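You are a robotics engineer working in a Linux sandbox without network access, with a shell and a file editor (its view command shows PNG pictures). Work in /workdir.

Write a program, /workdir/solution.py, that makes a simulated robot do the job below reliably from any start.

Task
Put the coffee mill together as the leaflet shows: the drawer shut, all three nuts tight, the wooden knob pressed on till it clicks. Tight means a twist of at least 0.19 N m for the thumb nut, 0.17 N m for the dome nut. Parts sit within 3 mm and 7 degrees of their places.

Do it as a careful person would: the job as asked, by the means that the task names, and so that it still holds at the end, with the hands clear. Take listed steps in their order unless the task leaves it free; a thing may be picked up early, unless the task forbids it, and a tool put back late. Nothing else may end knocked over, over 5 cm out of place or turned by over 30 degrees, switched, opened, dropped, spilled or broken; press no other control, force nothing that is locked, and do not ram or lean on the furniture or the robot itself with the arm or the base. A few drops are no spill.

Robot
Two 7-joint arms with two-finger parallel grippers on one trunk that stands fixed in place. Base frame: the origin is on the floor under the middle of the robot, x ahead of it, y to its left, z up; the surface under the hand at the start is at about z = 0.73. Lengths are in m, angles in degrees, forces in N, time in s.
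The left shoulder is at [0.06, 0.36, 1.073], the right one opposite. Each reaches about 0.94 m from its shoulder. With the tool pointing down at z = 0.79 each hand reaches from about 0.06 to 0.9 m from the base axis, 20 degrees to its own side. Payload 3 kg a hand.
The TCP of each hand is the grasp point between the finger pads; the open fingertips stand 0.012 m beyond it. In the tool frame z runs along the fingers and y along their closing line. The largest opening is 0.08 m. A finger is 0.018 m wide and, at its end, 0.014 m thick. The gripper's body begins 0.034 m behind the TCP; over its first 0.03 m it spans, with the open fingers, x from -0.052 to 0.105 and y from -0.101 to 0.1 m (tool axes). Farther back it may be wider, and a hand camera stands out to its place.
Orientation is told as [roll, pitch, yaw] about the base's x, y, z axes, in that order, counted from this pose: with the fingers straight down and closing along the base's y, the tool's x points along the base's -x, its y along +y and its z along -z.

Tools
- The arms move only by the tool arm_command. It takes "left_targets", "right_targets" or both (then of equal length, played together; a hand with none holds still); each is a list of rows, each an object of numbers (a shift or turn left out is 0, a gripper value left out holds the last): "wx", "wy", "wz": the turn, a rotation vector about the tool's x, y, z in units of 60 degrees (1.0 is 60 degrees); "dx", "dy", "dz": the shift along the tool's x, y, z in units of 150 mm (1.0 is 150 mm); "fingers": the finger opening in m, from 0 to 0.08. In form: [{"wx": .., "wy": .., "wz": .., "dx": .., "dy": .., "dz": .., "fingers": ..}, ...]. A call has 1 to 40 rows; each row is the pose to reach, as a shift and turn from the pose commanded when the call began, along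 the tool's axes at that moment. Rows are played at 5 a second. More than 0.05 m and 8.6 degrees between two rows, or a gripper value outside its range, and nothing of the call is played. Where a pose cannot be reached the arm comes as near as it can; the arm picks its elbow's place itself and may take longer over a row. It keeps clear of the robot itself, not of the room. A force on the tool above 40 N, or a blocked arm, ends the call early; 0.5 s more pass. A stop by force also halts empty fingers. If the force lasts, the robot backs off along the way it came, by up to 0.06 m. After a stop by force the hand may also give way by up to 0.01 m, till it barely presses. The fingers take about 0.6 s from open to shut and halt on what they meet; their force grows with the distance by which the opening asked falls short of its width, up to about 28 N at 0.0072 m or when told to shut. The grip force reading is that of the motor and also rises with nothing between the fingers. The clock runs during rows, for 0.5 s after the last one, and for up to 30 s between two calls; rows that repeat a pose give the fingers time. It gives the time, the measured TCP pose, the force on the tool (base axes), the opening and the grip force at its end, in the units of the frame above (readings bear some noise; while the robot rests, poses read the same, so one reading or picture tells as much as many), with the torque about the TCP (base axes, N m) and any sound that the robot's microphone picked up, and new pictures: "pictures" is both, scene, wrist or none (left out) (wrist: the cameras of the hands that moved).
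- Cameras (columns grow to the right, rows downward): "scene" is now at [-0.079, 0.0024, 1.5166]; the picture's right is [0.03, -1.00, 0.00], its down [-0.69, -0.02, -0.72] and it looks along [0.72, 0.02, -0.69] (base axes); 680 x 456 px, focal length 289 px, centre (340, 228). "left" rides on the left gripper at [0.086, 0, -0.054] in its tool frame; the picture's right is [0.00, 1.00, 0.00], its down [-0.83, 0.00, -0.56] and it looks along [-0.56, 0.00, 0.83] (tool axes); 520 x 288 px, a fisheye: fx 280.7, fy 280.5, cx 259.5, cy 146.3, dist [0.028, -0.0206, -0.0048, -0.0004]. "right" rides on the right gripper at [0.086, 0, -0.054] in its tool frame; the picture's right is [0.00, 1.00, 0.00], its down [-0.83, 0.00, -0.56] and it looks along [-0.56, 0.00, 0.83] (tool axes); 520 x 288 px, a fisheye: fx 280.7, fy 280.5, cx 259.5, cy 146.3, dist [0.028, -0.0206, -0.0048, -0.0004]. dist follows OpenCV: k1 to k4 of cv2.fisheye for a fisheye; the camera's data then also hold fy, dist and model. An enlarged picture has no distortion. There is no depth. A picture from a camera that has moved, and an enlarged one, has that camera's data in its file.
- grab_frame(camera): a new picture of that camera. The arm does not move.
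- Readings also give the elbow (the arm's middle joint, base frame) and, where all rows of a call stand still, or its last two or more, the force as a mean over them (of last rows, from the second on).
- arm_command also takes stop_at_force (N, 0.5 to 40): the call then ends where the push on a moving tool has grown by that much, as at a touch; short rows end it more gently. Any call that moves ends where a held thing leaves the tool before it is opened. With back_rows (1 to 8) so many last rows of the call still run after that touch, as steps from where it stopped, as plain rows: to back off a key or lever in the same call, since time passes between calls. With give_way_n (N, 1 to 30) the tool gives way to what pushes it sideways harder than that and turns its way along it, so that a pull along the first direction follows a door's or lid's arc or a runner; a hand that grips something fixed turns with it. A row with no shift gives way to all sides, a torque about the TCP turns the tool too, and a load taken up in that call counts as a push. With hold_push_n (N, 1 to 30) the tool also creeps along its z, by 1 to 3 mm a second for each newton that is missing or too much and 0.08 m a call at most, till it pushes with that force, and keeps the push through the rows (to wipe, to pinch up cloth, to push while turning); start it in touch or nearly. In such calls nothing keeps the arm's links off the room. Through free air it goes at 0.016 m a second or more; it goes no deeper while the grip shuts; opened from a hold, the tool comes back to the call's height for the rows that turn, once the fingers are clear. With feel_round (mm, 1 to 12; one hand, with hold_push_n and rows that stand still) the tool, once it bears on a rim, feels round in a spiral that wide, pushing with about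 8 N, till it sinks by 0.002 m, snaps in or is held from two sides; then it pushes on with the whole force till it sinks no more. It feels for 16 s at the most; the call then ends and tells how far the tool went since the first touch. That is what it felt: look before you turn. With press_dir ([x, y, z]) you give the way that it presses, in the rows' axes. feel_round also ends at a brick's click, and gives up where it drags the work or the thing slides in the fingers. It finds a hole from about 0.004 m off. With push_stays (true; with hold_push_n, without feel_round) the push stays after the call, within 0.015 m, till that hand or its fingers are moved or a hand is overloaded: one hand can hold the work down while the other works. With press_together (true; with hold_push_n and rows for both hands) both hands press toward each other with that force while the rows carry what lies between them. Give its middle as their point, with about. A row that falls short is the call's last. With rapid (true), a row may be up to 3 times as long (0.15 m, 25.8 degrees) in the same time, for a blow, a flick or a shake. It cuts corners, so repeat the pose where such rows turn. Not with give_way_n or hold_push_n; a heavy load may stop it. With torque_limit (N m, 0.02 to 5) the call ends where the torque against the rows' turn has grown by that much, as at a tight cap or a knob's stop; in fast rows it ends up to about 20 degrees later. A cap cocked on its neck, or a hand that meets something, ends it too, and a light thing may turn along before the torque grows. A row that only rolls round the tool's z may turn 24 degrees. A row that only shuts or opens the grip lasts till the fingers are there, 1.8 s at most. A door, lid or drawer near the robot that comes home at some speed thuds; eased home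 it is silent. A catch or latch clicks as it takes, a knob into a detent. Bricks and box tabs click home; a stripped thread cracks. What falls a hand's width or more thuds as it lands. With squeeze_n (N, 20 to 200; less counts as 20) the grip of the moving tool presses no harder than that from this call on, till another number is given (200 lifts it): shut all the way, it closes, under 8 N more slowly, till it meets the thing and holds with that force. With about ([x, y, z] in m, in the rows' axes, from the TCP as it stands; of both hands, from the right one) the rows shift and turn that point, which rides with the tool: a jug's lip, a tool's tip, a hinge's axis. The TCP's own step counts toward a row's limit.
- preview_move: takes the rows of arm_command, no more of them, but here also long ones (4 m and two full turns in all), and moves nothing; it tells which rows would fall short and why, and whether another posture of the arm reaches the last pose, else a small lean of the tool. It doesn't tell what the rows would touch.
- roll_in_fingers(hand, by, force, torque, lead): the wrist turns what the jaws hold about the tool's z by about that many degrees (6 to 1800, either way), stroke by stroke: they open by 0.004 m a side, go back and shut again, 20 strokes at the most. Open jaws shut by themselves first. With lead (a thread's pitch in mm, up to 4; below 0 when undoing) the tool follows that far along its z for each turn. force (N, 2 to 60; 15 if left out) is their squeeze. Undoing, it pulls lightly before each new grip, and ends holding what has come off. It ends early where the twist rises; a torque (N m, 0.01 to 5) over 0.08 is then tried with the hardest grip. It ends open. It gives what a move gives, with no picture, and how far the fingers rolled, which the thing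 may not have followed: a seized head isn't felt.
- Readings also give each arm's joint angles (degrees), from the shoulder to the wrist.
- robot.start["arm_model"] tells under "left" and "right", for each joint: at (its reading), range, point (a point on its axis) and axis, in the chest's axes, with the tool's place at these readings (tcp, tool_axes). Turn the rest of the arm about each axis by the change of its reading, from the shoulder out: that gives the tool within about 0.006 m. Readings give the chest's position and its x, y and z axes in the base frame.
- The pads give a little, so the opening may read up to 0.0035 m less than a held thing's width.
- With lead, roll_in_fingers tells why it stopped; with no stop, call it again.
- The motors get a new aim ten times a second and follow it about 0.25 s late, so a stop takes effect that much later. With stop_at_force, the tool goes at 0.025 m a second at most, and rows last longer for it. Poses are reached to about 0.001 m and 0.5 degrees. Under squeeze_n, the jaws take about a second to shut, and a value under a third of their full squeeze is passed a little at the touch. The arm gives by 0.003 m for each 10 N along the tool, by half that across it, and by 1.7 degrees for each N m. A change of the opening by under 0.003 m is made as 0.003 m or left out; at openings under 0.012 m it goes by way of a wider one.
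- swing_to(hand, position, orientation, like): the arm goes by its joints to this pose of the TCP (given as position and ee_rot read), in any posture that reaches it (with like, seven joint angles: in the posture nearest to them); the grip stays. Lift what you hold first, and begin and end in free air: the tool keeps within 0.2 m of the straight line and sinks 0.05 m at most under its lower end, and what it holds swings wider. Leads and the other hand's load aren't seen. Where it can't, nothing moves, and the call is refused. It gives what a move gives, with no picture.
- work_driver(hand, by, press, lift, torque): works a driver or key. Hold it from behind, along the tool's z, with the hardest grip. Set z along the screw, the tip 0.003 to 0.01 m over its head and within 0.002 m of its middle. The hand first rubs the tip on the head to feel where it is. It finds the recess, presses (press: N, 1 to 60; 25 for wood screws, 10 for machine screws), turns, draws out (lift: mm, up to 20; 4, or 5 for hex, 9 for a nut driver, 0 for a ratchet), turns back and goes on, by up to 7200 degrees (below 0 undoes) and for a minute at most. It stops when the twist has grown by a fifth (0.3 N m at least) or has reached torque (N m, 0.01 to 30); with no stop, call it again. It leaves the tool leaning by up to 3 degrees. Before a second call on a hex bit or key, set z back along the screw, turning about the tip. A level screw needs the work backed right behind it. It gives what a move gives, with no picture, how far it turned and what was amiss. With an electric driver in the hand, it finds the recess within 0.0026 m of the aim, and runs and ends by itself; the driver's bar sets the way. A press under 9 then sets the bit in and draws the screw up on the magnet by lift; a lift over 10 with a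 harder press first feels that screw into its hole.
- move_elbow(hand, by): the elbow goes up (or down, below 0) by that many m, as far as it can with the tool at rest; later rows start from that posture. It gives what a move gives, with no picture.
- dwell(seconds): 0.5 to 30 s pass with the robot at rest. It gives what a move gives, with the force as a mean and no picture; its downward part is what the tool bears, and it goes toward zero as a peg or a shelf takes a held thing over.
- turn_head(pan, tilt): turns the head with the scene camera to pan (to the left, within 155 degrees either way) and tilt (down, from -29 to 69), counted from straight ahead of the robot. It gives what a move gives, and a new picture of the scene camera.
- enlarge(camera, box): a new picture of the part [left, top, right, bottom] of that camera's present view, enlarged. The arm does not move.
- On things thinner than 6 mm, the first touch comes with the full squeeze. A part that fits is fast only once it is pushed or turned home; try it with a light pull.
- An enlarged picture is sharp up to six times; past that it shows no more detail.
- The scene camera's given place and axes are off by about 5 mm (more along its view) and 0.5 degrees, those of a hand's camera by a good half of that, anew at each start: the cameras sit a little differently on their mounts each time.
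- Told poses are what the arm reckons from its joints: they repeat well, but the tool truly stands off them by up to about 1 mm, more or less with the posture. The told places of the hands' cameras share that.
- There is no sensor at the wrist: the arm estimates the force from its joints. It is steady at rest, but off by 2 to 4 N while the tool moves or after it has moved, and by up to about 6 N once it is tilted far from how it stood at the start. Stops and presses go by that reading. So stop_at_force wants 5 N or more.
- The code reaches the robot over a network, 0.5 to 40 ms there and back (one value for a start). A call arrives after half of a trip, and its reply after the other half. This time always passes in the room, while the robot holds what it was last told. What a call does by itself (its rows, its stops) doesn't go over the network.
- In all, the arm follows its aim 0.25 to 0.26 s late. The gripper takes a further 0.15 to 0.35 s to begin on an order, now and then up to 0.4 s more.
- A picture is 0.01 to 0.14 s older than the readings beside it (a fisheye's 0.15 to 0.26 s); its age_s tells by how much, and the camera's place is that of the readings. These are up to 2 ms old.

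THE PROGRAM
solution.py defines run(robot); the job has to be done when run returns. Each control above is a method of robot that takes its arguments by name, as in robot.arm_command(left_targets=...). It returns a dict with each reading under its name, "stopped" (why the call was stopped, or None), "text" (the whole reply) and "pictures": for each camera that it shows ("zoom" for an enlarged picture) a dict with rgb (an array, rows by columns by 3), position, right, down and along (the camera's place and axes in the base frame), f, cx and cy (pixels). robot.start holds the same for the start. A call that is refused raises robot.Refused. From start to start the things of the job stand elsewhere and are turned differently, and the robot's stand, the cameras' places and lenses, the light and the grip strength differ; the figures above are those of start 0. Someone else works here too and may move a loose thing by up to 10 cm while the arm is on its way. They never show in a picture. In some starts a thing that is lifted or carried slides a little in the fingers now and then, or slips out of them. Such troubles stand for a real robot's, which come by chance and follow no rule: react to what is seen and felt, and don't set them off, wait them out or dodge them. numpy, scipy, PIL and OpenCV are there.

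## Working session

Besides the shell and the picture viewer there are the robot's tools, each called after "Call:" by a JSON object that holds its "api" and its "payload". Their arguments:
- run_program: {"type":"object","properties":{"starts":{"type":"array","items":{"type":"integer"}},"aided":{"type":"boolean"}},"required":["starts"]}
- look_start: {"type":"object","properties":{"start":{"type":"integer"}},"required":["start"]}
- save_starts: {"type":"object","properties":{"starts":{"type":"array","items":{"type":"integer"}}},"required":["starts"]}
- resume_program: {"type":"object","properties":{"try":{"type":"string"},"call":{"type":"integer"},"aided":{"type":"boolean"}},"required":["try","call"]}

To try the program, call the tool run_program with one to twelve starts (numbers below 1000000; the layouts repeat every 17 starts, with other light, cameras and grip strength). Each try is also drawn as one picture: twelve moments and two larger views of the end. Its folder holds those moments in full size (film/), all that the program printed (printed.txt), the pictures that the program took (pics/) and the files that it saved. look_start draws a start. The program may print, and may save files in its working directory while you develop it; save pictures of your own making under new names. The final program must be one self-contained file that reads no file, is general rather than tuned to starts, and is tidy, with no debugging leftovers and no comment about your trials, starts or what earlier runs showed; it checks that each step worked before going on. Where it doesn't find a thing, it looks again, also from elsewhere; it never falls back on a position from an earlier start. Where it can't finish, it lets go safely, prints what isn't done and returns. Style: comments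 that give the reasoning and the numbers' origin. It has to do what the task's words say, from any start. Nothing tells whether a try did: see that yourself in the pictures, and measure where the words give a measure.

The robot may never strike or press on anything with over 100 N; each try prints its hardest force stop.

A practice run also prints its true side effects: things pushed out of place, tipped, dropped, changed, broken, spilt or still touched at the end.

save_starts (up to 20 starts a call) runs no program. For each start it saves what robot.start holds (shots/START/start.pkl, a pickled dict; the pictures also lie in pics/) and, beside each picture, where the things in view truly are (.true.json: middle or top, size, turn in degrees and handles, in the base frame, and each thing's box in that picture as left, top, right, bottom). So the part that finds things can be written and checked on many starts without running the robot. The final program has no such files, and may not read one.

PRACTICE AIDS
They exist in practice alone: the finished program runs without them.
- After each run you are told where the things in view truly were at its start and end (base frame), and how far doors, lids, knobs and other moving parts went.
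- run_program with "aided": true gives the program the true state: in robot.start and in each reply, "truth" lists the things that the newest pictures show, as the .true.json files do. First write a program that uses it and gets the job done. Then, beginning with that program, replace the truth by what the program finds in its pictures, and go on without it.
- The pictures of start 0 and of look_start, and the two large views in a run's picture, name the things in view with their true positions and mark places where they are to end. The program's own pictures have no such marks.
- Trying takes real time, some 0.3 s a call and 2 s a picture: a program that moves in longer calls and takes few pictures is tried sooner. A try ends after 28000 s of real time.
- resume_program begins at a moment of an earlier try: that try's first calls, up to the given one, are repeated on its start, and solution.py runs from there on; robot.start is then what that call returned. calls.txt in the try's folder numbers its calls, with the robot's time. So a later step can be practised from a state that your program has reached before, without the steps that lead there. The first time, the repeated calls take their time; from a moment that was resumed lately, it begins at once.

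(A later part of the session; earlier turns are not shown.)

Call:
{"api": "run_program", "payload": {"starts": [17,18,22,23,8,27,31,33], "aided": true}}

```text
start 17: the program ran to its end; ended at 1987 s after 1081 calls; force stops 0; side effects: none; picture: runs/047_start17/film.png
truly, at the start (base frame, m): mill case middle [0.783, -0.041, 0.78], turned -117.0 degrees; mill drawer middle [0.632, 0.194, 0.753], turned -83.0 degrees; ring burr middle [0.616, -0.067, 0.742], turned -84.0 degrees; cone burr middle [0.604, -0.199, 0.787], turned -89.0 degrees; copper hopper middle [0.818, 0.17, 0.753], turned -71.0 degrees; brass bush middle [0.634, -0.134, 0.736], turned -117.0 degrees; setting ring middle [0.693, -0.293, 0.734], turned -83.0 degrees; steel collar middle [0.605, -0.297, 0.735], turned -72.0 degrees; crank middle [0.747, -0.256, 0.743], turned -93.0 degrees; thumb nut middle [0.596, 0.31, 0.741], turned -80.0 degrees; thumb nut middle [0.763, 0.297, 0.741], turned -89.0 degrees; dome nut middle [0.779, -0.36, 0.741], turned -83.0 degrees; wooden knob middle [0.927, -0.17, 0.75], turned -80.0 degrees
truly, at the end (base frame, m): mill case middle [0.652, 0.093, 0.78], turned -95.0 degrees; mill drawer middle [0.631, 0.095, 0.763], turned -95.0 degrees; ring burr middle [0.652, 0.094, 0.811], turned -116.0 degrees; cone burr middle [0.652, 0.093, 0.85], turned -98.0 degrees; copper hopper middle [0.652, 0.094, 0.838], turned 130.0 degrees; brass bush middle [0.652, 0.093, 0.863], turned -119.0 degrees; setting ring middle [0.652, 0.093, 0.874], turned -84.0 degrees; steel collar middle [0.652, 0.093, 0.883], turned -73.0 degrees; crank middle [0.65, 0.048, 0.901], turned -92.0 degrees; thumb nut middle [0.607, 0.147, 0.831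], turned -86.0 degrees; thumb nut middle [0.698, 0.039, 0.831], turned 90.0 degrees; dome nut middle [0.652, 0.093, 0.908], turned 160.0 degrees; wooden knob middle [0.648, 0.001, 0.916], turned -69.0 degrees; black lead middle [0.656, 0.534, 0.732]; black plug middle [0.778, 0.486, 0.736], turned -90.0 degrees
                                                                                                                                                                                                                                                                                                                                                                                                                                                                                                                                                                                                                                                                                                                                                                                                                                                                                                                                                                                                                                                                                                                                                                                                                                                                                                                                                                                                                                                                                                                                                                                                                                                                                                                                                                                                                                                                                                                                                                                                                                                                                                                                                                      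                                                                                                                                                                                                                                                                                     
SUMMARY True #0:0 #1:100 #2:163 #3:219 #4:272 #5:317 #6:363 #7:432 #8:919 #9:1309 #10:1368 #11:1423 #12:1476 #13:1534 #14:1845 #15:1964

start 18: the program ran to its end; ended at 1170 s after 644 calls; force stops 6, the hardest at 64 N; side effects: mill hopper is still touched; picture: runs/047_start18/film.png
truly, at the start (base frame, m): mill case middle [0.773, -0.035, 0.78], turned -112.0 degrees; mill drawer middle [0.639, 0.166, 0.753], turned -93.0 degrees; ring burr middle [0.591, -0.078, 0.742], turned -87.0 degrees; cone burr middle [0.586, -0.162, 0.787], turned -127.0 degrees; copper hopper middle [0.811, 0.218, 0.753], turned -69.0 degrees; brass bush middle [0.701, -0.209, 0.736], turned -74.0 degrees; setting ring middle [0.701, -0.263, 0.734], turned -90.0 degrees; steel collar middle [0.743, -0.332, 0.735], turned -84.0 degrees; crank middle [0.777, -0.215, 0.743], turned -65.0 degrees; thumb nut middle [0.62, 0.338, 0.741], turned -102.0 degrees; thumb nut middle [0.636, 0.284, 0.741], turned -59.0 degrees; dome nut middle [0.912, -0.351, 0.741], turned -126.0 degrees; wooden knob middle [0.878, -0.272, 0.75], turned -129.0 degrees
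truly, at the end (base frame, m): mill case middle [0.653, 0.124, 0.78], turned -110.0 degrees; mill drawer middle [0.633, 0.13, 0.763], turned -109.0 degrees; ring burr middle [0.653, 0.124, 0.811], turned -119.0 degrees; cone burr middle [0.652, 0.124, 0.85], turned -137.0 degrees; copper hopper middle [0.652, 0.124, 0.838], turned 116.0 degrees; brass bush middle [0.701, -0.209, 0.736], turned -74.0 degrees; setting ring middle [0.701, -0.263, 0.734], turned -90.0 degrees; steel collar middle [0.743, -0.332, 0.735], turned -84.0 degrees; crank middle [0.777, -0.215, 0.743], turned -65.0 degrees; thumb nut middle [0.683, 0.06, 0.831], turned 61.0 degrees; thumb nut middle [0.622, 0.188, 0.831], turned -73.0 degrees; dome nut middle [0.912, -0.351, 0.741], turned -126.0 degrees; wooden knob middle [0.878, -0.272, 0.75], turned -129.0 degrees; leaflet middle [1.045, 0.027, 0.863], turned -99.0 degrees; black lead middle [0.656, 0.534, 0.732]; black plug middle [0.778, 0.486, 0.736], turned -90.0 degrees
                                                                                                                                                                                                                                                                                                                                                                                                                                                                                                                                                                                                                                                                                                                                                                                                                                                                                                                                                                                                                                                                                                                                                                                                                                                                                                                                                                                                                                    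                                                                                                                                                                                                                                                                                                                                                                                                                                                                                                                                                                                                                                                                                                                                  
SUMMARY False #0:0 #1:107 #2:171 <slid drawer> #3:229 #4:284 #5:331 #6:385 #7:450 #8:778 [the thumb nut was not where it should be] [the case was not where it should be] [a hand did not get where it was sent] [a hand did not get where it was sent] [a hand did not get where it was sent] [a hand did not get where it was sent] [a hand did not get where it was sent] Trouble('a hand did not get where it was sent')

start 22: the program ran to its end; ended at 1937 s after 1018 calls; force stops 0; side effects: none; picture: runs/047_start22/film.png
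truly, at the start (base frame, m): mill case middle [0.775, -0.037, 0.78], turned -120.0 degrees; mill drawer middle [0.642, 0.166, 0.753], turned -96.0 degrees; ring burr middle [0.607, -0.11, 0.742], turned -57.0 degrees; cone burr middle [0.587, -0.228, 0.787], turned -87.0 degrees; copper hopper middle [0.824, 0.18, 0.753], turned -92.0 degrees; brass bush middle [0.687, -0.174, 0.736], turned -111.0 degrees; setting ring middle [0.692, -0.291, 0.734], turned -79.0 degrees; steel collar middle [0.64, -0.321, 0.735], turned -129.0 degrees; crank middle [0.803, -0.218, 0.743], turned -105.0 degrees; thumb nut middle [0.633, 0.284, 0.741], turned -103.0 degrees; thumb nut middle [0.687, 0.282, 0.741], turned -97.0 degrees; dome nut middle [0.775, -0.326, 0.741], turned -82.0 degrees; wooden knob middle [0.895, -0.26, 0.75], turned -68.0 degrees
truly, at the end (base frame, m): mill case middle [0.647, 0.058, 0.78], turned -96.0 degrees; mill drawer middle [0.625, 0.06, 0.763], turned -96.0 degrees; ring burr middle [0.647, 0.058, 0.811], turned -73.0 degrees; cone burr middle [0.646, 0.057, 0.85], turned -100.0 degrees; copper hopper middle [0.646, 0.058, 0.838], turned 129.0 degrees; brass bush middle [0.646, 0.057, 0.864], turned -121.0 degrees; setting ring middle [0.646, 0.057, 0.874], turned -75.0 degrees; steel collar middle [0.646, 0.057, 0.883], turned -126.0 degrees; crank middle [0.643, 0.012, 0.901], turned -94.0 degrees; thumb nut middle [0.691, 0.003, 0.831], turned 72.0 degrees; thumb nut middle [0.602, 0.113, 0.831], turned -96.0 degrees; dome nut middle [0.646, 0.056, 0.908], turned -171.0 degrees; wooden knob middle [0.64, -0.035, 0.916], turned -6.0 degrees; black lead middle [0.656, 0.534, 0.732]; black plug middle [0.778, 0.486, 0.736], turned -90.0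 degrees
                                                                                                                                                                                                                                                                                                                                                                                                                                                                                                                                                                                                                                                                                                                                                                                                                                                                                                                                                                                                                                                                                                                                                                                                                                                                                                                                                                                                                                                                                                                                                                                                                                                                                                                                                                                                                                                                                                                                                                                                                                                                                                                                                                                                                                                                                                                                                      
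SUMMARY True #0:0 #1:108 #2:172 <slid drawer> #3:227 #4:279 #5:328 #6:378 #7:453 #8:738 [the thumb nut does not take its thread] #9:1222 #10:1281 #11:1334 [the steel collar was not where it should be] #12:1430 #13:1488 #14:1797 #15:1914

start 23: the program ran to its end; ended at 2445 s after 1483 calls; force stops 0; side effects: mill knob on the floor; picture: runs/047_start23/film.png
truly, at the start (base frame, m): mill case middle [0.765, -0.021, 0.78], turned -109.0 degrees; mill drawer middle [0.655, 0.171, 0.753], turned -73.0 degrees; ring burr middle [0.638, -0.182, 0.742], turned -108.0 degrees; cone burr middle [0.607, -0.283, 0.787], turned -123.0 degrees; copper hopper middle [0.882, 0.217, 0.753], turned -80.0 degrees; brass bush middle [0.623, -0.059, 0.736], turned -59.0 degrees; setting ring middle [0.734, -0.316, 0.734], turned -90.0 degrees; steel collar middle [0.69, -0.33, 0.735], turned -119.0 degrees; crank middle [0.818, -0.215, 0.743], turned -91.0 degrees; thumb nut middle [0.674, 0.346, 0.741], turned -87.0 degrees; thumb nut middle [0.783, 0.164, 0.741], turned -91.0 degrees; dome nut middle [0.821, -0.304, 0.741], turned -79.0 degrees; wooden knob middle [0.759, -0.243, 0.75], turned -78.0 degrees
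truly, at the end (base frame, m): mill case middle [0.639, 0.081, 0.78], turned -102.0 degrees; mill drawer middle [0.618, 0.086, 0.763], turned -102.0 degrees; ring burr middle [0.64, 0.081, 0.811], turned -128.0 degrees; cone burr middle [0.639, 0.08, 0.85], turned -105.0 degrees; copper hopper middle [0.639, 0.081, 0.838], turned 123.0 degrees; brass bush middle [0.639, 0.08, 0.863], turned -102.0 degrees; setting ring middle [0.639, 0.08, 0.874], turned -90.0 degrees; steel collar middle [0.639, 0.08, 0.883], turned -101.0 degrees; crank middle [0.632, 0.035, 0.901], turned -99.0 degrees; thumb nut middle [0.6, 0.14, 0.831], turned -85.0 degrees; thumb nut middle [0.678, 0.022, 0.831], turned 71.0 degrees; dome nut middle [0.639, 0.079, 0.908], turned -146.0 degrees; wooden knob middle [0.484, 0.221, 0.02], turned 156.0 degrees; black plug middle [0.778, 0.486, 0.736], turned -90.0 degrees; black lead middle [0.656, 0.534, 0.732]; black plug middle [0.777, 0.582, 0.736], turned -90.0 degrees
                                                                                                                                                                                                                                                                                                                                                                                                                                                                                                                                                                                                                                                                                                                                                                                                                                                                                                                                                                                                                                                                                                                                                                                                                                                                                                                                                                                                                                            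                                                                                                                                                                                                                                                                                                                                                                                                                                                                                     
SUMMARY False #0:0 [the drawer was not where it should be] #1:179 #2:244 #3:301 #4:355 #5:405 #6:457 #7:527 #8:819 #9:1111 <caught brass bush> <caught brass bush> <caught brass bush> #10:1189 [the setting ring was not where it should be] #11:1302 #12:1358 #13:1446 #14:1803 [the wooden knob was not where it should be] [the wooden knob was not where it should be] [the wooden knob was not where it should be] [the wooden knob was not where it should be] [the wooden knob was not where it should be] [the wooden knob was not where it should be] [the wooden knob was not where it should be] Astray('the wooden knob was not where it should be')

start 8: the program ran to its end; ended at 2120 s after 1098 calls; force stops 0; side effects: none; picture: runs/047_start8/film.png
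truly, at the start (base frame, m): mill case middle [0.773, -0.038, 0.78], turned -119.0 degrees; mill drawer middle [0.645, 0.192, 0.753], turned -73.0 degrees; ring burr middle [0.577, -0.094, 0.742], turned -96.0 degrees; cone burr middle [0.601, -0.308, 0.787], turned -106.0 degrees; copper hopper middle [0.823, 0.252, 0.753], turned -86.0 degrees; brass bush middle [0.754, -0.226, 0.736], turned -117.0 degrees; setting ring middle [0.661, -0.27, 0.734], turned -102.0 degrees; steel collar middle [0.681, -0.343, 0.735], turned -64.0 degrees; crank middle [0.809, -0.252, 0.743], turned -79.0 degrees; thumb nut middle [0.657, 0.346, 0.741], turned -114.0 degrees; thumb nut middle [0.735, 0.322, 0.741], turned -107.0 degrees; dome nut middle [0.853, -0.345, 0.741], turned -69.0 degrees; wooden knob middle [0.899, -0.19, 0.75], turned -116.0 degrees
truly, at the end (base frame, m): mill case middle [0.652, 0.063, 0.78], turned -96.0 degrees; mill drawer middle [0.63, 0.066, 0.763], turned -95.0 degrees; ring burr middle [0.652, 0.064, 0.811], turned -99.0 degrees; cone burr middle [0.651, 0.063, 0.85], turned -100.0 degrees; copper hopper middle [0.652, 0.064, 0.838], turned 129.0 degrees; brass bush middle [0.652, 0.063, 0.864], turned -120.0 degrees; setting ring middle [0.652, 0.063, 0.874], turned -99.0 degrees; steel collar middle [0.651, 0.062, 0.883], turned -69.0 degrees; crank middle [0.648, 0.017, 0.901], turned -94.0 degrees; thumb nut middle [0.607, 0.118, 0.831], turned -107.0 degrees; thumb nut middle [0.697, 0.008, 0.831], turned 71.0 degrees; dome nut middle [0.651, 0.062, 0.908], turned -163.0 degrees; wooden knob middle [0.645, -0.03, 0.916], turned -59.0 degrees; black lead middle [0.656, 0.534, 0.732]; black plug middle [0.778, 0.486, 0.736], turned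 -90.0 degrees
                                                                                                                                                                                                                                                                                                                                                                                                                                                                                                                                                                                                                                                                                                                                                                                                                                                                                                                                                                                                                                                                                                                                                                                                                                                                                                                                                                                                                                                                                                                                                                                                                                                                                                                                                                                                                                                                                                                                                                                                                                                                                                                                                                                                                                                                                                                                                                                                                   
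SUMMARY True #0:0 #1:109 #2:174 #3:232 #4:287 #5:336 #6:381 #7:453 #8:934 #9:1390 <caught brass bush> <caught brass bush> #10:1465 #11:1516 #12:1565 #13:1630 #14:1978 #15:2097

start 27: the program ran to its end; ended at 1952 s after 1011 calls; force stops 0; side effects: none; picture: runs/047_start27/film.png
truly, at the start (base frame, m): mill case middle [0.783, -0.021, 0.78], turned -60.0 degrees; mill drawer middle [0.634, 0.161, 0.753], turned -87.0 degrees; ring burr middle [0.585, -0.147, 0.742], turned -80.0 degrees; cone burr middle [0.629, -0.306, 0.787], turned -62.0 degrees; copper hopper middle [0.846, 0.23, 0.753], turned -78.0 degrees; brass bush middle [0.697, -0.199, 0.736], turned -72.0 degrees; setting ring middle [0.609, -0.238, 0.734], turned -121.0 degrees; steel collar middle [0.692, -0.379, 0.735], turned -81.0 degrees; crank middle [0.811, -0.232, 0.743], turned -85.0 degrees; thumb nut middle [0.747, 0.304, 0.741], turned -107.0 degrees; thumb nut middle [0.753, 0.229, 0.741], turned -121.0 degrees; dome nut middle [0.765, -0.326, 0.741], turned -87.0 degrees; wooden knob middle [0.758, -0.248, 0.75], turned -76.0 degrees
truly, at the end (base frame, m): mill case middle [0.65, 0.032, 0.78], turned -97.0 degrees; mill drawer middle [0.629, 0.034, 0.763], turned -97.0 degrees; ring burr middle [0.651, 0.032, 0.811], turned -94.0 degrees; cone burr middle [0.651, 0.031, 0.85], turned -104.0 degrees; copper hopper middle [0.651, 0.031, 0.838], turned 128.0 degrees; brass bush middle [0.651, 0.031, 0.864], turned -57.0 degrees; setting ring middle [0.651, 0.031, 0.875], turned -119.0 degrees; steel collar middle [0.651, 0.03, 0.884], turned -88.0 degrees; crank middle [0.645, -0.015, 0.901], turned -98.0 degrees; thumb nut middle [0.694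, -0.024, 0.831], turned 69.0 degrees; thumb nut middle [0.607, 0.087, 0.831], turned -125.0 degrees; dome nut middle [0.651, 0.03, 0.908], turned 86.0 degrees; wooden knob middle [0.639, -0.062, 0.915], turned -20.0 degrees; black lead middle [0.656, 0.534, 0.732]; black plug middle [0.778, 0.486, 0.736], turned -90.0 degrees
                                                                                                                                                                                                                                                                                                                                                                                                                                                                                                                                                                                                                                                                                                                                                                                                                                                                                                                                                                                                                                                                                                                                                                                                                                                                                                                                                                                                                                                                                                                                                                                                                                                                                                                                                                                                                                                                                                                                                                                                                                                                                                                                                       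                                                                                                                                                                                                                
SUMMARY True #0:0 #1:112 #2:181 #3:235 #4:288 #5:331 #6:381 #7:451 #8:900 #9:1202 #10:1258 #11:1314 #12:1367 #13:1424 #14:1779 [the crank was not where it should be] [the wooden knob was not where it should be] #15:1928

start 31: the program ran to its end; ended at 1996 s after 1152 calls; force stops 0; side effects: none; picture: runs/047_start31/film.png
truly, at the start (base frame, m): mill case middle [0.769, -0.036, 0.78], turned -91.0 degrees; mill drawer middle [0.649, 0.132, 0.753], turned -101.0 degrees; ring burr middle [0.576, -0.108, 0.742], turned -92.0 degrees; cone burr middle [0.584, -0.201, 0.787], turned -80.0 degrees; copper hopper middle [0.801, 0.168, 0.753], turned -101.0 degrees; brass bush middle [0.679, -0.159, 0.736], turned -69.0 degrees; setting ring middle [0.684, -0.24, 0.734], turned -81.0 degrees; steel collar middle [0.672, -0.311, 0.735], turned -115.0 degrees; crank middle [0.788, -0.251, 0.743], turned -92.0 degrees; thumb nut middle [0.764, 0.296, 0.741], turned -77.0 degrees; thumb nut middle [0.68, 0.29, 0.741], turned -60.0 degrees; dome nut middle [0.848, -0.349, 0.741], turned -64.0 degrees; wooden knob middle [0.868, -0.148, 0.75], turned -74.0 degrees; black lead middle [0.656, 0.534, 0.732]; black plug middle [0.778, 0.486, 0.736], turned -90.0 degrees
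truly, at the end (base frame, m): mill case middle [0.637, 0.024, 0.78], turned -119.0 degrees; mill drawer middle [0.618, 0.034, 0.763], turned -119.0 degrees; ring burr middle [0.636, 0.024, 0.811], turned -132.0 degrees; cone burr middle [0.637, 0.024, 0.851], turned -125.0 degrees; copper hopper middle [0.636, 0.024, 0.838], turned -74.0 degrees; brass bush middle [0.637, 0.024, 0.865], turned -84.0 degrees; setting ring middle [0.637, 0.024, 0.875], turned -72.0 degrees; steel collar middle [0.637, 0.024, 0.884], turned -102.0 degrees; crank middle [0.615, -0.016, 0.902], turned -118.0 degrees; thumb nut middle [0.656, -0.044, 0.831], turned 76.0 degrees; thumb nut middle [0.617, 0.092, 0.831], turned -89.0 degrees; dome nut middle [0.637, 0.024, 0.908], turned 137.0 degrees; wooden knob middle [0.593, -0.058, 0.917], turned -44.0 degrees; black lead middle [0.656, 0.534, 0.732]; black plug middle [0.778, 0.486, 0.736], turned -90.0 degrees
                                                                                                                                                                                                                                                                                                                                                                                                                                                                                                                                                                                                                                                                                                                                                                                                                                                                                                                                                                                                                                                                                                                                                                                                                                                                                                                                                                                                                                                                                               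                                                                                                                                                                                                                                                                                                                                                                                                                                                                                                                                                                                                                                                                                                                                                                                                                                        
SUMMARY True #0:0 #1:100 #2:168 [the case was not where it should be] #3:272 #4:325 #5:381 #6:432 [the hopper was not where it should be] #7:575 [the case was not where it should be] #8:993 #9:1296 #10:1357 #11:1415 #12:1470 #13:1529 #14:1853 #15:1963

start 33: the program ran to its end; ended at 1637 s after 892 calls; force stops 0; side effects: none; picture: runs/047_start33/film.png
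truly, at the start (base frame, m): mill case middle [0.768, -0.005, 0.78], turned -90.0 degrees; mill drawer middle [0.711, 0.191, 0.753], turned -82.0 degrees; ring burr middle [0.628, -0.095, 0.742], turned -61.0 degrees; cone burr middle [0.638, -0.28, 0.787], turned -88.0 degrees; copper hopper middle [0.852, 0.196, 0.753], turned -86.0 degrees; brass bush middle [0.703, -0.162, 0.736], turned -82.0 degrees; setting ring middle [0.594, -0.181, 0.734], turned -115.0 degrees; steel collar middle [0.782, -0.316, 0.735], turned -85.0 degrees; crank middle [0.795, -0.219, 0.743], turned -102.0 degrees; thumb nut middle [0.586, 0.224, 0.741], turned -76.0 degrees; thumb nut middle [0.707, 0.341, 0.741], turned -80.0 degrees; dome nut middle [0.847, -0.325, 0.741], turned -92.0 degrees; wooden knob middle [0.857, -0.254, 0.75], turned -116.0 degrees
truly, at the end (base frame, m): mill case middle [0.649, 0.061, 0.78], turned -97.0 degrees; mill drawer middle [0.628, 0.064, 0.763], turned -96.0 degrees; ring burr middle [0.649, 0.061, 0.811], turned -93.0 degrees; cone burr middle [0.649, 0.061, 0.85], turned -101.0 degrees; copper hopper middle [0.649, 0.062, 0.838], turned 128.0 degrees; brass bush middle [0.649, 0.061, 0.864], turned -97.0 degrees; setting ring middle [0.649, 0.06, 0.874], turned -117.0 degrees; steel collar middle [0.649, 0.06, 0.883], turned -116.0 degrees; crank middle [0.645, 0.015, 0.901], turned -95.0 degrees; thumb nut middle [0.693, 0.006, 0.831], turned 105.0 degrees; thumb nut middle [0.605, 0.117, 0.831], turned -75.0 degrees; dome nut middle [0.649, 0.06, 0.908], turned 157.0 degrees; wooden knob middle [0.641, -0.032, 0.915], turned -55.0 degrees; black lead middle [0.656, 0.534, 0.732]; black plug middle [0.778, 0.486, 0.736], turned -90.0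 degrees
                                                                                                                                                                                                                                                                                                                                                                                                                                                                                                                                                                                                                                                                                                                                                                                                                                                                                                                                                                                                                                                                                                                                                                                                                                                                                                                                                                                                                                                                                                                                                                                                                                                                                                                                                                                                                                                                                                                                                                                                                                                                                                                                                                                                                                                                                                                                                                                                                    
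SUMMARY True #0:0 #1:110 [the drawer was not where it should be] #2:204 #3:260 #4:313 #5:353 #6:406 #7:472 #8:722 #9:972 #10:1023 #11:1075 #12:1124 #13:1187 #14:1505 #15:1615
```

```bash
cd /workdir; awk '/^#7 /{f=1} f' runs/047_start18/printed.txt | grep -v "^ *$" | grep -v elbow | cut -c1-200 | awk '{ if ($1 ~ /^fit/ && $2=="thumb") {printf "%s ", $3; } else print}' | cut -c1-420 | head -90
```

```text
#7 tightening the near thumb nut
  fit[72] case (651.42,80.70,728.96 r[0.0, 0.0, -0.69]) d[1.27, 0.57, -0.06] sup[0.87, 0.95]
  fit[73] case (651.42,80.70,728.96 r[0.0, 0.0, -0.69]) d[0.27, -0.42, -0.06] sup[0.87, 0.95]
  take thumb nut left t462 (635.44,284.89,749.00 r[0.0, 0.0, -22.44])
(635.42,284.10,729.22 (635.42,284.10,729.22 (634.45,284.55,730.07   taken gap 0.0236 29.3
  fit[77] case (651.87,80.59,728.81 r[0.0, 0.0, -0.74]) d[0.45, -0.11, -0.15] sup[0.88]
  load[78] thumb nut seen d [-0.27, -0.01, 0.3] [0.24, -0.58, 0.0] [0.82, 0.87, 0.85, 0.79, 0.64] across 0.23   gap 0.0235
  STOP l t499 (601.60,130.90,848.20 r[0.1, -0.5, -1.1]) F[2.1, -0.2, -1.4] T[0.03, 0.1, 0.16] gap 0.0235 29.2 stopped in row 3 (left hand): the force on the tool changed by as much as was asked; the c
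  STOP l t501 (600.90,131.20,844.00 r[-0.0, -0.4, -0.6]) F[2.0, -0.1, -1.1] T[0.1, 0.14, 0.22] gap 0.0235 28.6 stopped in row 2 (left hand): the force on the tool changed by as much as was asked; the 
  lowered thumb nut: 0.27 above, F [2.0, -0.1, -1.1]
  fit[79] case (651.40,80.65,729.11 r[0.0, 0.0, -0.57]) d[-1.02, -0.06, 0.15] sup[0.88, 0.98]
  fit[80] case (651.40,80.65,729.11 r[0.0, 0.0, -0.58]) d[-0.02, -0.06, 0.15] sup[0.89, 0.98]
(601.41,131.07,825.47 (601.45,131.34,824.35 (601.48,131.47,823.79 (601.41,131.23,822.44 (601.49,131.31,821.55 (601.40,131.45,821.07 (601.41,131.51,820.54   gauge 0.75 yaw -1 gap 30.6 Tz 0.08 nut 45 z 0.821 case -1.0 sup 0.80
  roll 80.0 None
  gauge 0.67 yaw -1 gap 30.8 Tz 0.09 nut -35 z 0.821 case -1.0 sup 0.83
  roll 80.0 None
  gauge 0.66 yaw -1 gap 30.8 Tz 0.16 nut -115 z 0.821 case -1.0 sup 0.80
  roll 80.0 None
  gauge 0.63 yaw -1 gap 30.8 Tz 0.02 nut 165 z 0.821 case -1.0 sup 0.80
  roll 80.0 None
  gauge 0.75 yaw -1 gap 30.9 Tz 0.09 nut 85 z 0.82 case -1.0 sup 0.73
  roll 80.0 None
  gauge 0.66 yaw -1 gap 30.8 Tz 0.08 nut 5 z 0.82 case -1.0 sup 0.79
  roll 80.0 None
  gauge 0.62 yaw -1 gap 30.8 Tz 0.12 nut -43 z 0.82 case -1.0 sup 0.80
  roll 18.0 the twist at the wrist rose to the torque asked for
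  gauge 0.69 yaw -1 gap 30.8 Tz 0.11 nut -43 z 0.82 case -1.0 sup 0.78
  gauge 0.68 yaw -0 gap 23.6 Tz 0.14 nut -43 z 0.82 case -1.0 sup 0.75
  gauge 0.71 yaw -4 gap 23.6 Tz 0.28 nut -46 z 0.82 case -1.0 sup 0.79
  gauge 0.66 yaw -10 gap 23.5 Tz 0.18 nut -49 z 0.82 case -1.0 sup 0.80
  gauge 0.64 yaw -19 gap 23.6 Tz 0.24 nut -50 z 0.82 case -1.0 sup 0.84
  gauge 0.63 yaw -32 gap 23.5 Tz 0.31 nut -51 z 0.82 case -1.0 sup 0.72
  gauge 0.61 yaw -50 gap 23.5 Tz 0.34 nut -52 z 0.82 case -1.0 sup 0.77
  gauge 0.72 yaw -0 gap 31.5 Tz 0.18 nut -52 z 0.82 case -1.0 sup 0.70
  roll 2.0 the twist at the wrist rose to the torque asked for
  gauge 0.72 yaw -1 gap 30.8 Tz 0.1 nut -52 z 0.82 case -1.0 sup 0.76
  gauge 0.75 yaw -1 gap 23.5 Tz 0.09 nut -52 z 0.82 case -1.0 sup 0.72
  gauge 0.70 yaw -5 gap 23.6 Tz 0.21 nut -52 z 0.82 case -1.0 sup 0.78
  gauge 0.73 yaw -11 gap 23.6 Tz 0.34 nut -52 z 0.82 case -1.0 sup 0.81
  gauge 0.71 yaw -20 gap 23.5 Tz 0.21 nut -53 z 0.82 case -1.0 sup 0.82
  gauge 0.70 yaw -32 gap 23.5 Tz 0.27 nut -53 z 0.82 case -1.0 sup 0.69
  gauge 0.69 yaw -51 gap 23.5 Tz 0.36 nut -53 z 0.82 case -1.0 sup 0.77
  gauge 0.85 yaw -1 gap 31.5 Tz 0.14 nut -53 z 0.82 case -1.0 sup 0.76
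  roll 1.0 the twist at the wrist rose to the torque asked for
  gauge 0.91 yaw -1 gap 30.8 Tz 0.06 nut -53 z 0.82 case -1.0 sup 0.76
  gauge 0.90 yaw -1 gap 23.5 Tz 0.16 nut -53 z 0.82 case -1.0 sup 0.78
  gauge 0.80 yaw -5 gap 23.6 Tz 0.21 nut -54 z 0.82 case -1.0 sup 0.76
  gauge 0.80 yaw -10 gap 23.6 Tz 0.27 nut -54 z 0.82 case -1.0 sup 0.79
  gauge 0.59 yaw -20 gap 23.5 Tz 0.12 nut -54 z 0.82 case -1.0 sup 0.83
  gauge 0.79 yaw -32 gap 23.5 Tz 0.25 nut -54 z 0.82 case -1.0 sup 0.69
  gauge 0.74 yaw -50 gap 23.5 Tz 0.15 nut -55 z 0.82 case -1.0 sup 0.77
  gauge 0.89 yaw -1 gap 31.5 Tz 0.05 nut -55 z 0.82 case -1.0 sup 0.76
(600.73,131.38,820.11    T thumb nut [0.62, 0.338, 0.741] yaw -12.0 tilt 0 [0.73, 0.752]
   T thumb nut [0.602, 0.131, 0.831] yaw 35.0 tilt 0 [0.82, 0.842]
   T mill case [0.651, 0.08, 0.78] yaw -1.0 tilt 0 [0.73, 0.831]
== state 7 call 430 t 777.8 cpu 94
#8 tightening the far thumb nut
  fit[89] case (650.16,80.37,728.86 r[0.0, 0.0, -0.98]) d[-0.67, -0.9, -0.25] sup[0.82, 0.93]
  fit[90] case (650.16,80.37,728.85 r[0.0, 0.0, -0.98]) d[-0.67, 0.1, -0.25] sup[0.82, 0.92]
  take thumb nut left t785 (619.07,338.53,749.00 r[0.0, 0.0, -32.2])
(619.23,337.58,729.36 (619.22,337.58,729.36 (618.47,338.18,730.27   taken gap 0.0236 29.5
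  fit[94] case (650.35,80.23,729.25 r[0.0, 0.0, -1.11]) d[0.2, -0.14, 0.4] sup[0.94]
  load[95] thumb nut seen d [-0.18, -0.29, 0.6] [-1.32, -1.13, -0.19] [0.83, 0.88, 0.84, 0.9, 0.71] across 0.67   gap 0.0236
  STOP l t828 (700.20,29.10,844.60 r[-0.1, 0.0, 178.7]) F[-1.0, 0.1, -0.7] T[0.22, 0.02, 0.09] gap 0.0236 28.8 stopped in row 3 (left hand): the force on the tool changed by as much as was asked; the 
  lowered thumb nut: 0.40 above, F [-1.0, 0.1, -0.7]
  fit[96] case (650.77,80.64,728.69 r[0.0, 0.0, -1.22]) d[0.61, 0.27, -0.17] sup[0.97, 0.98]
  fit[97] case (650.77,80.64,728.69 r[0.0, 0.0, -1.22]) d[0.61, 0.27, -0.17] sup[0.97, 0.98]
(700.01,29.68,825.76 (699.27,30.42,825.80 (699.56,30.40,824.89 (699.32,30.52,823.61 (699.59,30.24,823.16 (699.59,30.00,822.26 (699.74,29.88,821.05 (699.72,29.93,820.65 (699.74,29.19,820.85 (699.67,29.62,821.79 (699.69,29.54,821.41 (699.66,29.44,821.28 (699.62,29.81,823.94 Trying again: the thumb nut was not where it should be.
  RECOVER t1017 call 533
   T thumb nut [0.677, 0.055, 0.831] yaw 150.0 tilt 0 [0.82, 0.842]
   T thumb nut [0.619, 0.184, 0.831] yaw 16.0 tilt 0 [0.82, 0.842]
  fit[112] case (643.12,82.86,728.68 r[0.0, 0.0, -0.07]) d[-0.65, 1.22, -0.0] sup[0.17, 0.16]
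  fit[113] case (652.12,82.40,728.70 r[0.0, 0.0, 0.2]) d[1.35, 1.77, 0.01] sup[0.04, 0.13]
Trying again: the case was not where it should be.
  RECOVER t1030 call 546
   T mill case [0.648, 0.119, 0.78] yaw -21.0 tilt 0 [0.73, 0.831]
  survey t1057 []
  fit[119] case (647.15,119.59,729.33 r[0.0, 0.0, -20.64]) d[0.13, -0.45, -0.67] sup[0.83, 0.89]
  fit[120] case (647.15,119.59,729.33 r[0.0, 0.0, -20.64]) d[0.13, 0.55, -0.67] sup[0.83, 0.88]
  STOP r t1082 (677.50,57.40,831.00 r[-2.0, 0.3, 159.9]) F[-0.6, -2.8, 4.3] T[0.11, 0.09, 0.01] gap 0.0308 0.1 stopped in row 13 (right hand): the force on the tool passed its limit at 64 N (the readi
  MISS r t1082 (677.50,57.40,831.00 r[-2.0, 0.3, 159.9]) err [1.18, 2.23, 56.64] [1.77, -0.98, 0.52] F[-0.6, -2.8, 4.3] T[0.11, 0.09, 0.01] gap 0.0308 0.1 stopped in row 13 (right hand): the force on 
   joints [17.9, 53.7, 22.0, 76.3, -21.2, 52.1, -115.6] clock: 1081.9 left_position: [0.4797, 0.3306, 0.9991] left_ee_rot: [0.0, 0.1, -0.2] left_contact_force: [-1.1, -1.1, -0.5] left_ft_torque: [0.17
Trying again: a hand did not get where it was sent.
  RECOVER t1082 call 581
  fit[122] case (647.29,119.86,729.05 r[0.0, 0.0, -20.68]) d[1.14, -0.73, -0.28] sup[0.81, 0.88]
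  fit[123] case (647.29,119.86,729.05 r[0.0, 0.0, -20.69]) d[0.14, 0.27, -0.28] sup[0.81, 0.87]
  STOP r t1099 (678.70,57.80,831.40 r[-1.4, 0.2, 159.6]) F[0.3, -0.3, 3.7] T[-0.11, 0.37, -0.09] gap 0.0306 0.0 stopped in row 9 (right hand): the force on the tool passed its limit at 52 N (the readi
  MISS r t1099 (678.70,57.80,831.40 r[-1.4, 0.2, 159.6]) err [2.3, 2.37, 57.32] [1.24, -0.68, 0.24] F[0.3, -0.3, 3.7] T[-0.11, 0.37, -0.09] gap 0.0306 0.0 stopped in row 9 (right hand): the force on t
   joints [17.4, 54.5, 23.1, 75.1, -22.6, 53.6, -114.8] clock: 1099.1 left_position: [0.4797, 0.3302, 0.9997] left_ee_rot: [0.0, 0.1, -0.2] left_contact_force: [1.4, -0.2, -2.2] left_ft_torque: [0.06,
Trying again: a hand did not get where it was sent.
```

View /workdir/runs/047_start18/film.png

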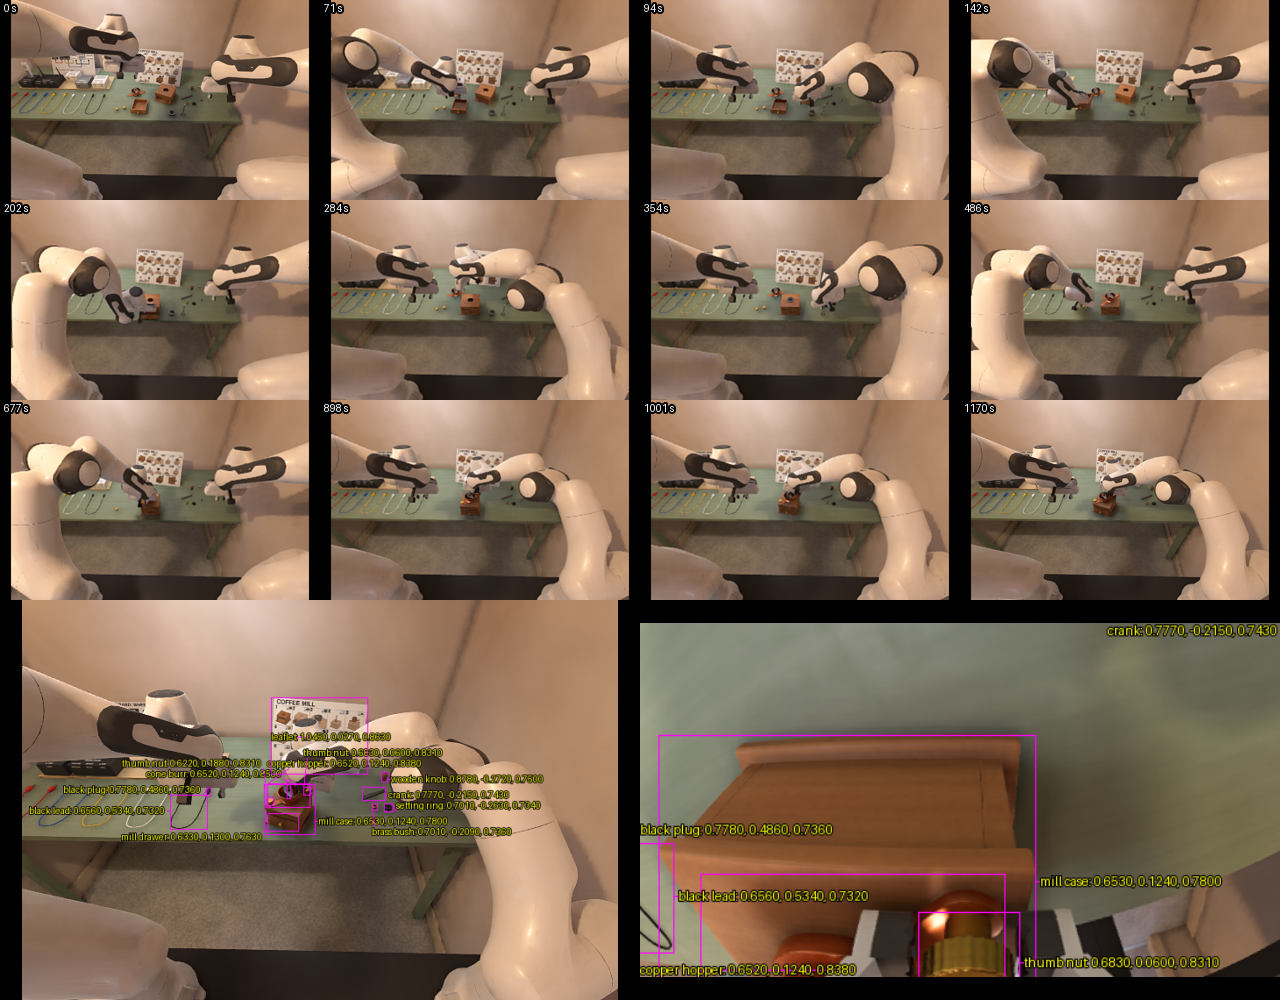

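```bash
cd /workdir; awk '/^#14 /{f=1} f' runs/047_start23/printed.txt | grep -v "^ *$" | grep -v elbow | cut -c1-210 | head -40; echo; echo ==== 27; awk '/^#14 /{f=1} /^#15/{f=0} f' runs/047_start27/printed.txt | grep -v "^ *$" | grep -v elbow | cut -c1-190 | head -48
```

```text
#14 pressing the knob on
  fit[207] case (639.65,79.99,729.52 r[0.0, 0.0, -11.65]) d[-0.04, 0.3, -0.05] sup[0.9, 0.99]
  fit[208] case (639.65,79.99,729.52 r[0.0, 0.0, -11.65]) d[-0.04, 0.3, -0.04] sup[0.91, 0.99]
  fit[209] crank (639.46,79.12,887.73 r[0.7, 0.2, -8.95]) d[-0.19, 1.13, -0.28] sup[0.67, 0.85]
  fit[210] crank (639.43,79.07,887.72 r[0.49, 0.03, -8.85]) d[-0.03, -0.05, -0.02] sup[0.7, 0.84, 0.71, 0.72]
  take wooden knob right t1811 (758.94,-243.05,760.00 r[0.0, 0.0, 24.5])
  fit[211] knob (759.17,-243.48,730.04 r[0.0, 0.0, -0.0]) d[0.23, 0.57, 0.04] sup[0.77, 0.67]
  fit[212] knob (759.16,-243.48,730.05 r[0.0, 0.0, 0.0]) d[0.22, -0.43, 0.05] sup[0.77, 0.68]
  fit[213] knob (758.35,-244.12,730.78 r[0.0, 0.0, 0.0]) d[-0.81, -0.65, 0.73] sup[0.9]
  taken gap 0.0256 39.5
  KEY t1840.0 call 1005 heard thud
  LOST r t1840 (652.00,-60.50,944.60 r[0.0, 0.0, 69.7]) F[-0.8, -1.0, -0.5] T[0.35, -0.2, 0.0] gap 0.0 30.2 stopped in row 22 (right hand): the held thing left the tool; the commanded pose is now the measured o
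Trying again: the wooden knob was not where it should be.
  RECOVER t1840 call 1005
   T wooden knob [0.385, 0.037, 0.171] yaw 239.0 tilt 39 [0.143, 0.199]
  KEY t1841.1 call 1007 heard thud, thud
  fit[215] case (639.88,79.71,729.50 r[0.0, 0.0, -11.48]) d[1.22, 0.72, -0.02] sup[0.99, 0.85]
  fit[216] case (639.88,79.71,729.50 r[0.0, 0.0, -11.48]) d[0.23, -0.28, -0.02] sup[0.99, 0.84]
  fit[217] knob (624.56,-12.21,896.03 r[0.0, 0.0, 56.54]) d[-1.15, 0.45, -0.18] sup[0.04, 0.4]
  survey t1916 ['wooden knob MISSING']
Trying again: the wooden knob was not where it should be.
  RECOVER t1916 call 1072
   T wooden knob [0.484, 0.221, 0.02] yaw 246.0 tilt 156 [-0.005, 0.045]
  fit[228] case (639.94,79.74,729.59 r[0.0, 0.0, -11.49]) d[1.44, 0.67, 0.09] sup[0.99, 0.85]
  fit[229] case (639.94,79.74,729.58 r[0.0, 0.0, -11.49]) d[-0.56, 0.67, 0.08] sup[0.99, 0.85]
  fit[230] knob (625.47,-13.05,892.25 r[0.0, 0.0, 56.53]) d[-0.29, -0.42, -1.05] sup[0.06, 0.3]
  survey t2001 ['wooden knob MISSING']
Trying again: the wooden knob was not where it should be.
  RECOVER t2001 call 1139
   T wooden knob [0.484, 0.221, 0.02] yaw 246.0 tilt 156 [-0.005, 0.045]
  fit[241] case (639.82,79.74,729.58 r[0.0, 0.0, -11.5]) d[1.65, 0.47, -0.01] sup[1.0, 0.7]
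  fit[242] case (639.83,79.73,729.57 r[0.0, 0.0, -11.5]) d[-0.34, 0.47, -0.02] sup[1.0, 0.69]
  fit[243] knob (625.26,-12.68,893.48 r[0.0, 0.0, 56.52]) d[-0.37, -0.05, -0.81] sup[0.06, 0.33]
  survey t2086 ['wooden knob MISSING']
Trying again: the wooden knob was not where it should be.
  RECOVER t2086 call 1207
   T wooden knob [0.484, 0.221, 0.02] yaw 246.0 tilt 156 [-0.005, 0.045]
  fit[254] case (639.73,79.87,729.53 r[0.0, 0.0, -11.47]) d[1.48, -0.27, -0.04] sup[0.99, 0.71]
  fit[255] case (639.73,79.87,729.53 r[0.0, 0.0, -11.47]) d[-0.51, 0.73, -0.05] sup[0.99, 0.7]
  fit[256] knob (624.37,-12.10,896.58 r[0.0, 0.0, 56.55]) d[-1.21, 0.41, 0.34] sup[0.06, 0.31]

==== 27
#14 pressing the knob on
  fit[184] case (649.58,32.41,728.94 r[0.0, 0.0, -6.77]) d[-0.09, -1.31, -0.05] sup[0.97, 0.78]
  fit[185] case (649.58,32.39,728.95 r[0.0, 0.0, -6.76]) d[-0.09, 0.67, -0.04] sup[0.96, 0.79]
  fit[186] crank (651.19,31.16,887.52 r[0.57, 0.56, -8.37]) d[1.61, 0.75, 0.08] sup[0.64, 0.66]
  fit[187] crank (651.26,31.11,887.67 r[0.58, 1.76, -8.63]) d[0.08, -0.05, 0.15] sup[0.66, 0.63, 0.77, 0.65]
  take wooden knob right t1788 (756.70,-247.19,760.00 r[0.0, 0.0, 24.2])
  fit[188] knob (757.76,-247.25,729.75 r[0.0, 0.0, -0.0]) d[0.06, -0.06, -0.25] sup[0.73, 0.84]
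  fit[189] knob (757.76,-247.25,729.75 r[0.0, 0.0, -0.0]) d[1.06, -0.06, -0.25] sup[0.75, 0.84]
  fit[190] knob (757.24,-247.70,730.34 r[0.0, 0.0, -0.0]) d[-0.52, -0.45, 0.59] sup[0.92]
  taken gap 0.0257 43.1
  fit[191] case (649.71,32.66,728.85 r[0.0, 0.0, -6.81]) d[0.13, 0.24, -0.09] sup[0.93]
  load[192] wooden knob seen d [-0.31, -0.23, 0.66] [-0.46, -1.8, -0.06] [0.65, 0.66, 0.89, 0.66, 0.62] across 0.62   gap 0.0257
  STOP r t1820 (638.30,-60.60,941.50 r[0.2, 0.1, 81.3]) F[1.4, -1.6, -0.7] T[0.23, 0.11, -0.07] gap 0.0257 42.6 stopped in row 4 (right hand): the force on the tool changed by as much as was
  lowered wooden knob: -0.88 above, F [2.5, -0.9, 2.6]
  STOP r t1832 (638.20,-60.60,926.10 r[0.1, -0.1, 81.3]) F[1.0, -3.0, 6.0] T[0.08, 0.12, 0.05] gap 0.0257 43.2 
  KEY t1833.9 call 918 heard snap
  STOP r t1834 (638.20,-61.40,924.70 r[0.2, -0.1, 81.3]) F[-0.5, -3.9, 7.7] T[0.26, 0.22, 0.02] gap 0.0257 43.0 
  fit[193] case (649.48,32.34,728.86 r[0.0, 0.0, -6.81]) d[-0.1, -1.08, -0.08] sup[0.93, 0.8]
  fit[194] case (649.48,32.33,728.86 r[0.0, 0.0, -6.81]) d[-0.09, -0.08, -0.08] sup[0.93, 0.8]
  fit[195] crank (651.14,34.37,888.15 r[1.7, 0.45, -8.1]) d[-0.35, 0.03, 0.79] sup[0.62, 0.6]
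  fit[196] crank (650.24,33.23,887.10 r[0.27, 3.47, -7.2]) d[-0.89, -1.14, -1.05] sup[0.87, 0.39, 0.91, 0.79]
Trying again: the crank was not where it should be.
  RECOVER t1851 call 930
   T crank [0.645, -0.015, 0.901] yaw -8.0 tilt 1 [0.886, 0.915]
  survey t1880 []
  fit[202] case (649.64,32.10,729.97 r[0.0, 0.0, -6.81]) d[0.03, -2.52, -0.03] sup[0.84, 0.8]
  fit[203] case (649.64,32.09,729.98 r[0.0, 0.0, -6.81]) d[0.03, 0.46, -0.02] sup[0.84, 0.8]
  fit[204] crank (650.80,33.27,887.99 r[1.19, 1.95, -7.03]) d[-0.84, 1.18, -0.5] sup[0.53, 0.67]
  fit[205] crank (650.22,33.31,888.34 r[1.03, 6.41, -7.15]) d[-0.58, 0.04, 0.35] sup[0.68, 0.73, 0.62, 0.8]
  fit[206] knob (638.57,-61.51,894.81 r[0.0, 0.0, 0.0]) d[-0.87, -2.91, -0.12] sup[0.73]
  fit[207] case (649.29,32.28,729.55 r[0.0, 0.0, -6.71]) d[1.65, 1.19, -0.44] sup[0.94, 0.8]
  fit[208] case (649.29,32.28,729.55 r[0.0, 0.0, -6.71]) d[-0.35, 0.19, -0.43] sup[0.94, 0.8]
  fit[209] knob (638.79,-61.29,894.82 r[0.0, 0.0, 0.1]) d[-0.45, -2.87, -0.67] sup[0.74, 0.59]
Trying again: the wooden knob was not where it should be.
  RECOVER t1905 call 975
   T wooden knob [0.639, -0.062, 0.915] yaw 70.0 tilt 1 [0.894, 0.935]
  fit[211] case (649.14,32.16,729.46 r[0.0, 0.0, -6.75]) d[2.85, 0.87, -0.09] sup[0.82, 0.79]
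  fit[212] case (649.16,32.15,729.44 r[0.0, 0.0, -6.74]) d[-0.13, -0.13, -0.11] sup[0.82, 0.8]
  fit[213] knob (638.78,-61.59,894.48 r[0.0, 0.0, 0.06]) d[-0.27, -3.05, 0.1] sup[0.89, 0.82]
  fit[214] case (649.69,32.35,729.40 r[0.0, 0.0, -6.82]) d[0.53, -0.8, -0.04] sup[0.92, 0.89]
  fit[215] case (649.69,32.34,729.41 r[0.0, 0.0, -6.82]) d[0.53, 0.19, -0.03] sup[0.93, 0.89]
  fit[216] crank (650.90,30.91,887.38 r[0.11, 1.39, -7.57]) d[1.22, -1.43, -0.53] sup[0.56, 0.62]
  fit[217] crank (650.55,30.76,887.23 r[0.17, -3.06, -7.23]) d[-0.35, -0.15, -0.15] sup[0.57, 0.59, 0.8, 0.66]
  fit[218] knob (638.57,-61.45,895.14 r[0.0, 0.0, -0.0]) d[0.08, -0.58, -0.11] sup[0.73]
   T wooden knob [0.639, -0.062, 0.915] yaw 70.0 tilt 1 [0.894, 0.935]
   T mill case [0.65, 0.032, 0.78] yaw -7.0 tilt 0 [0.73, 0.831]
== state 14 call 995 t 1928.5 cpu 157
```

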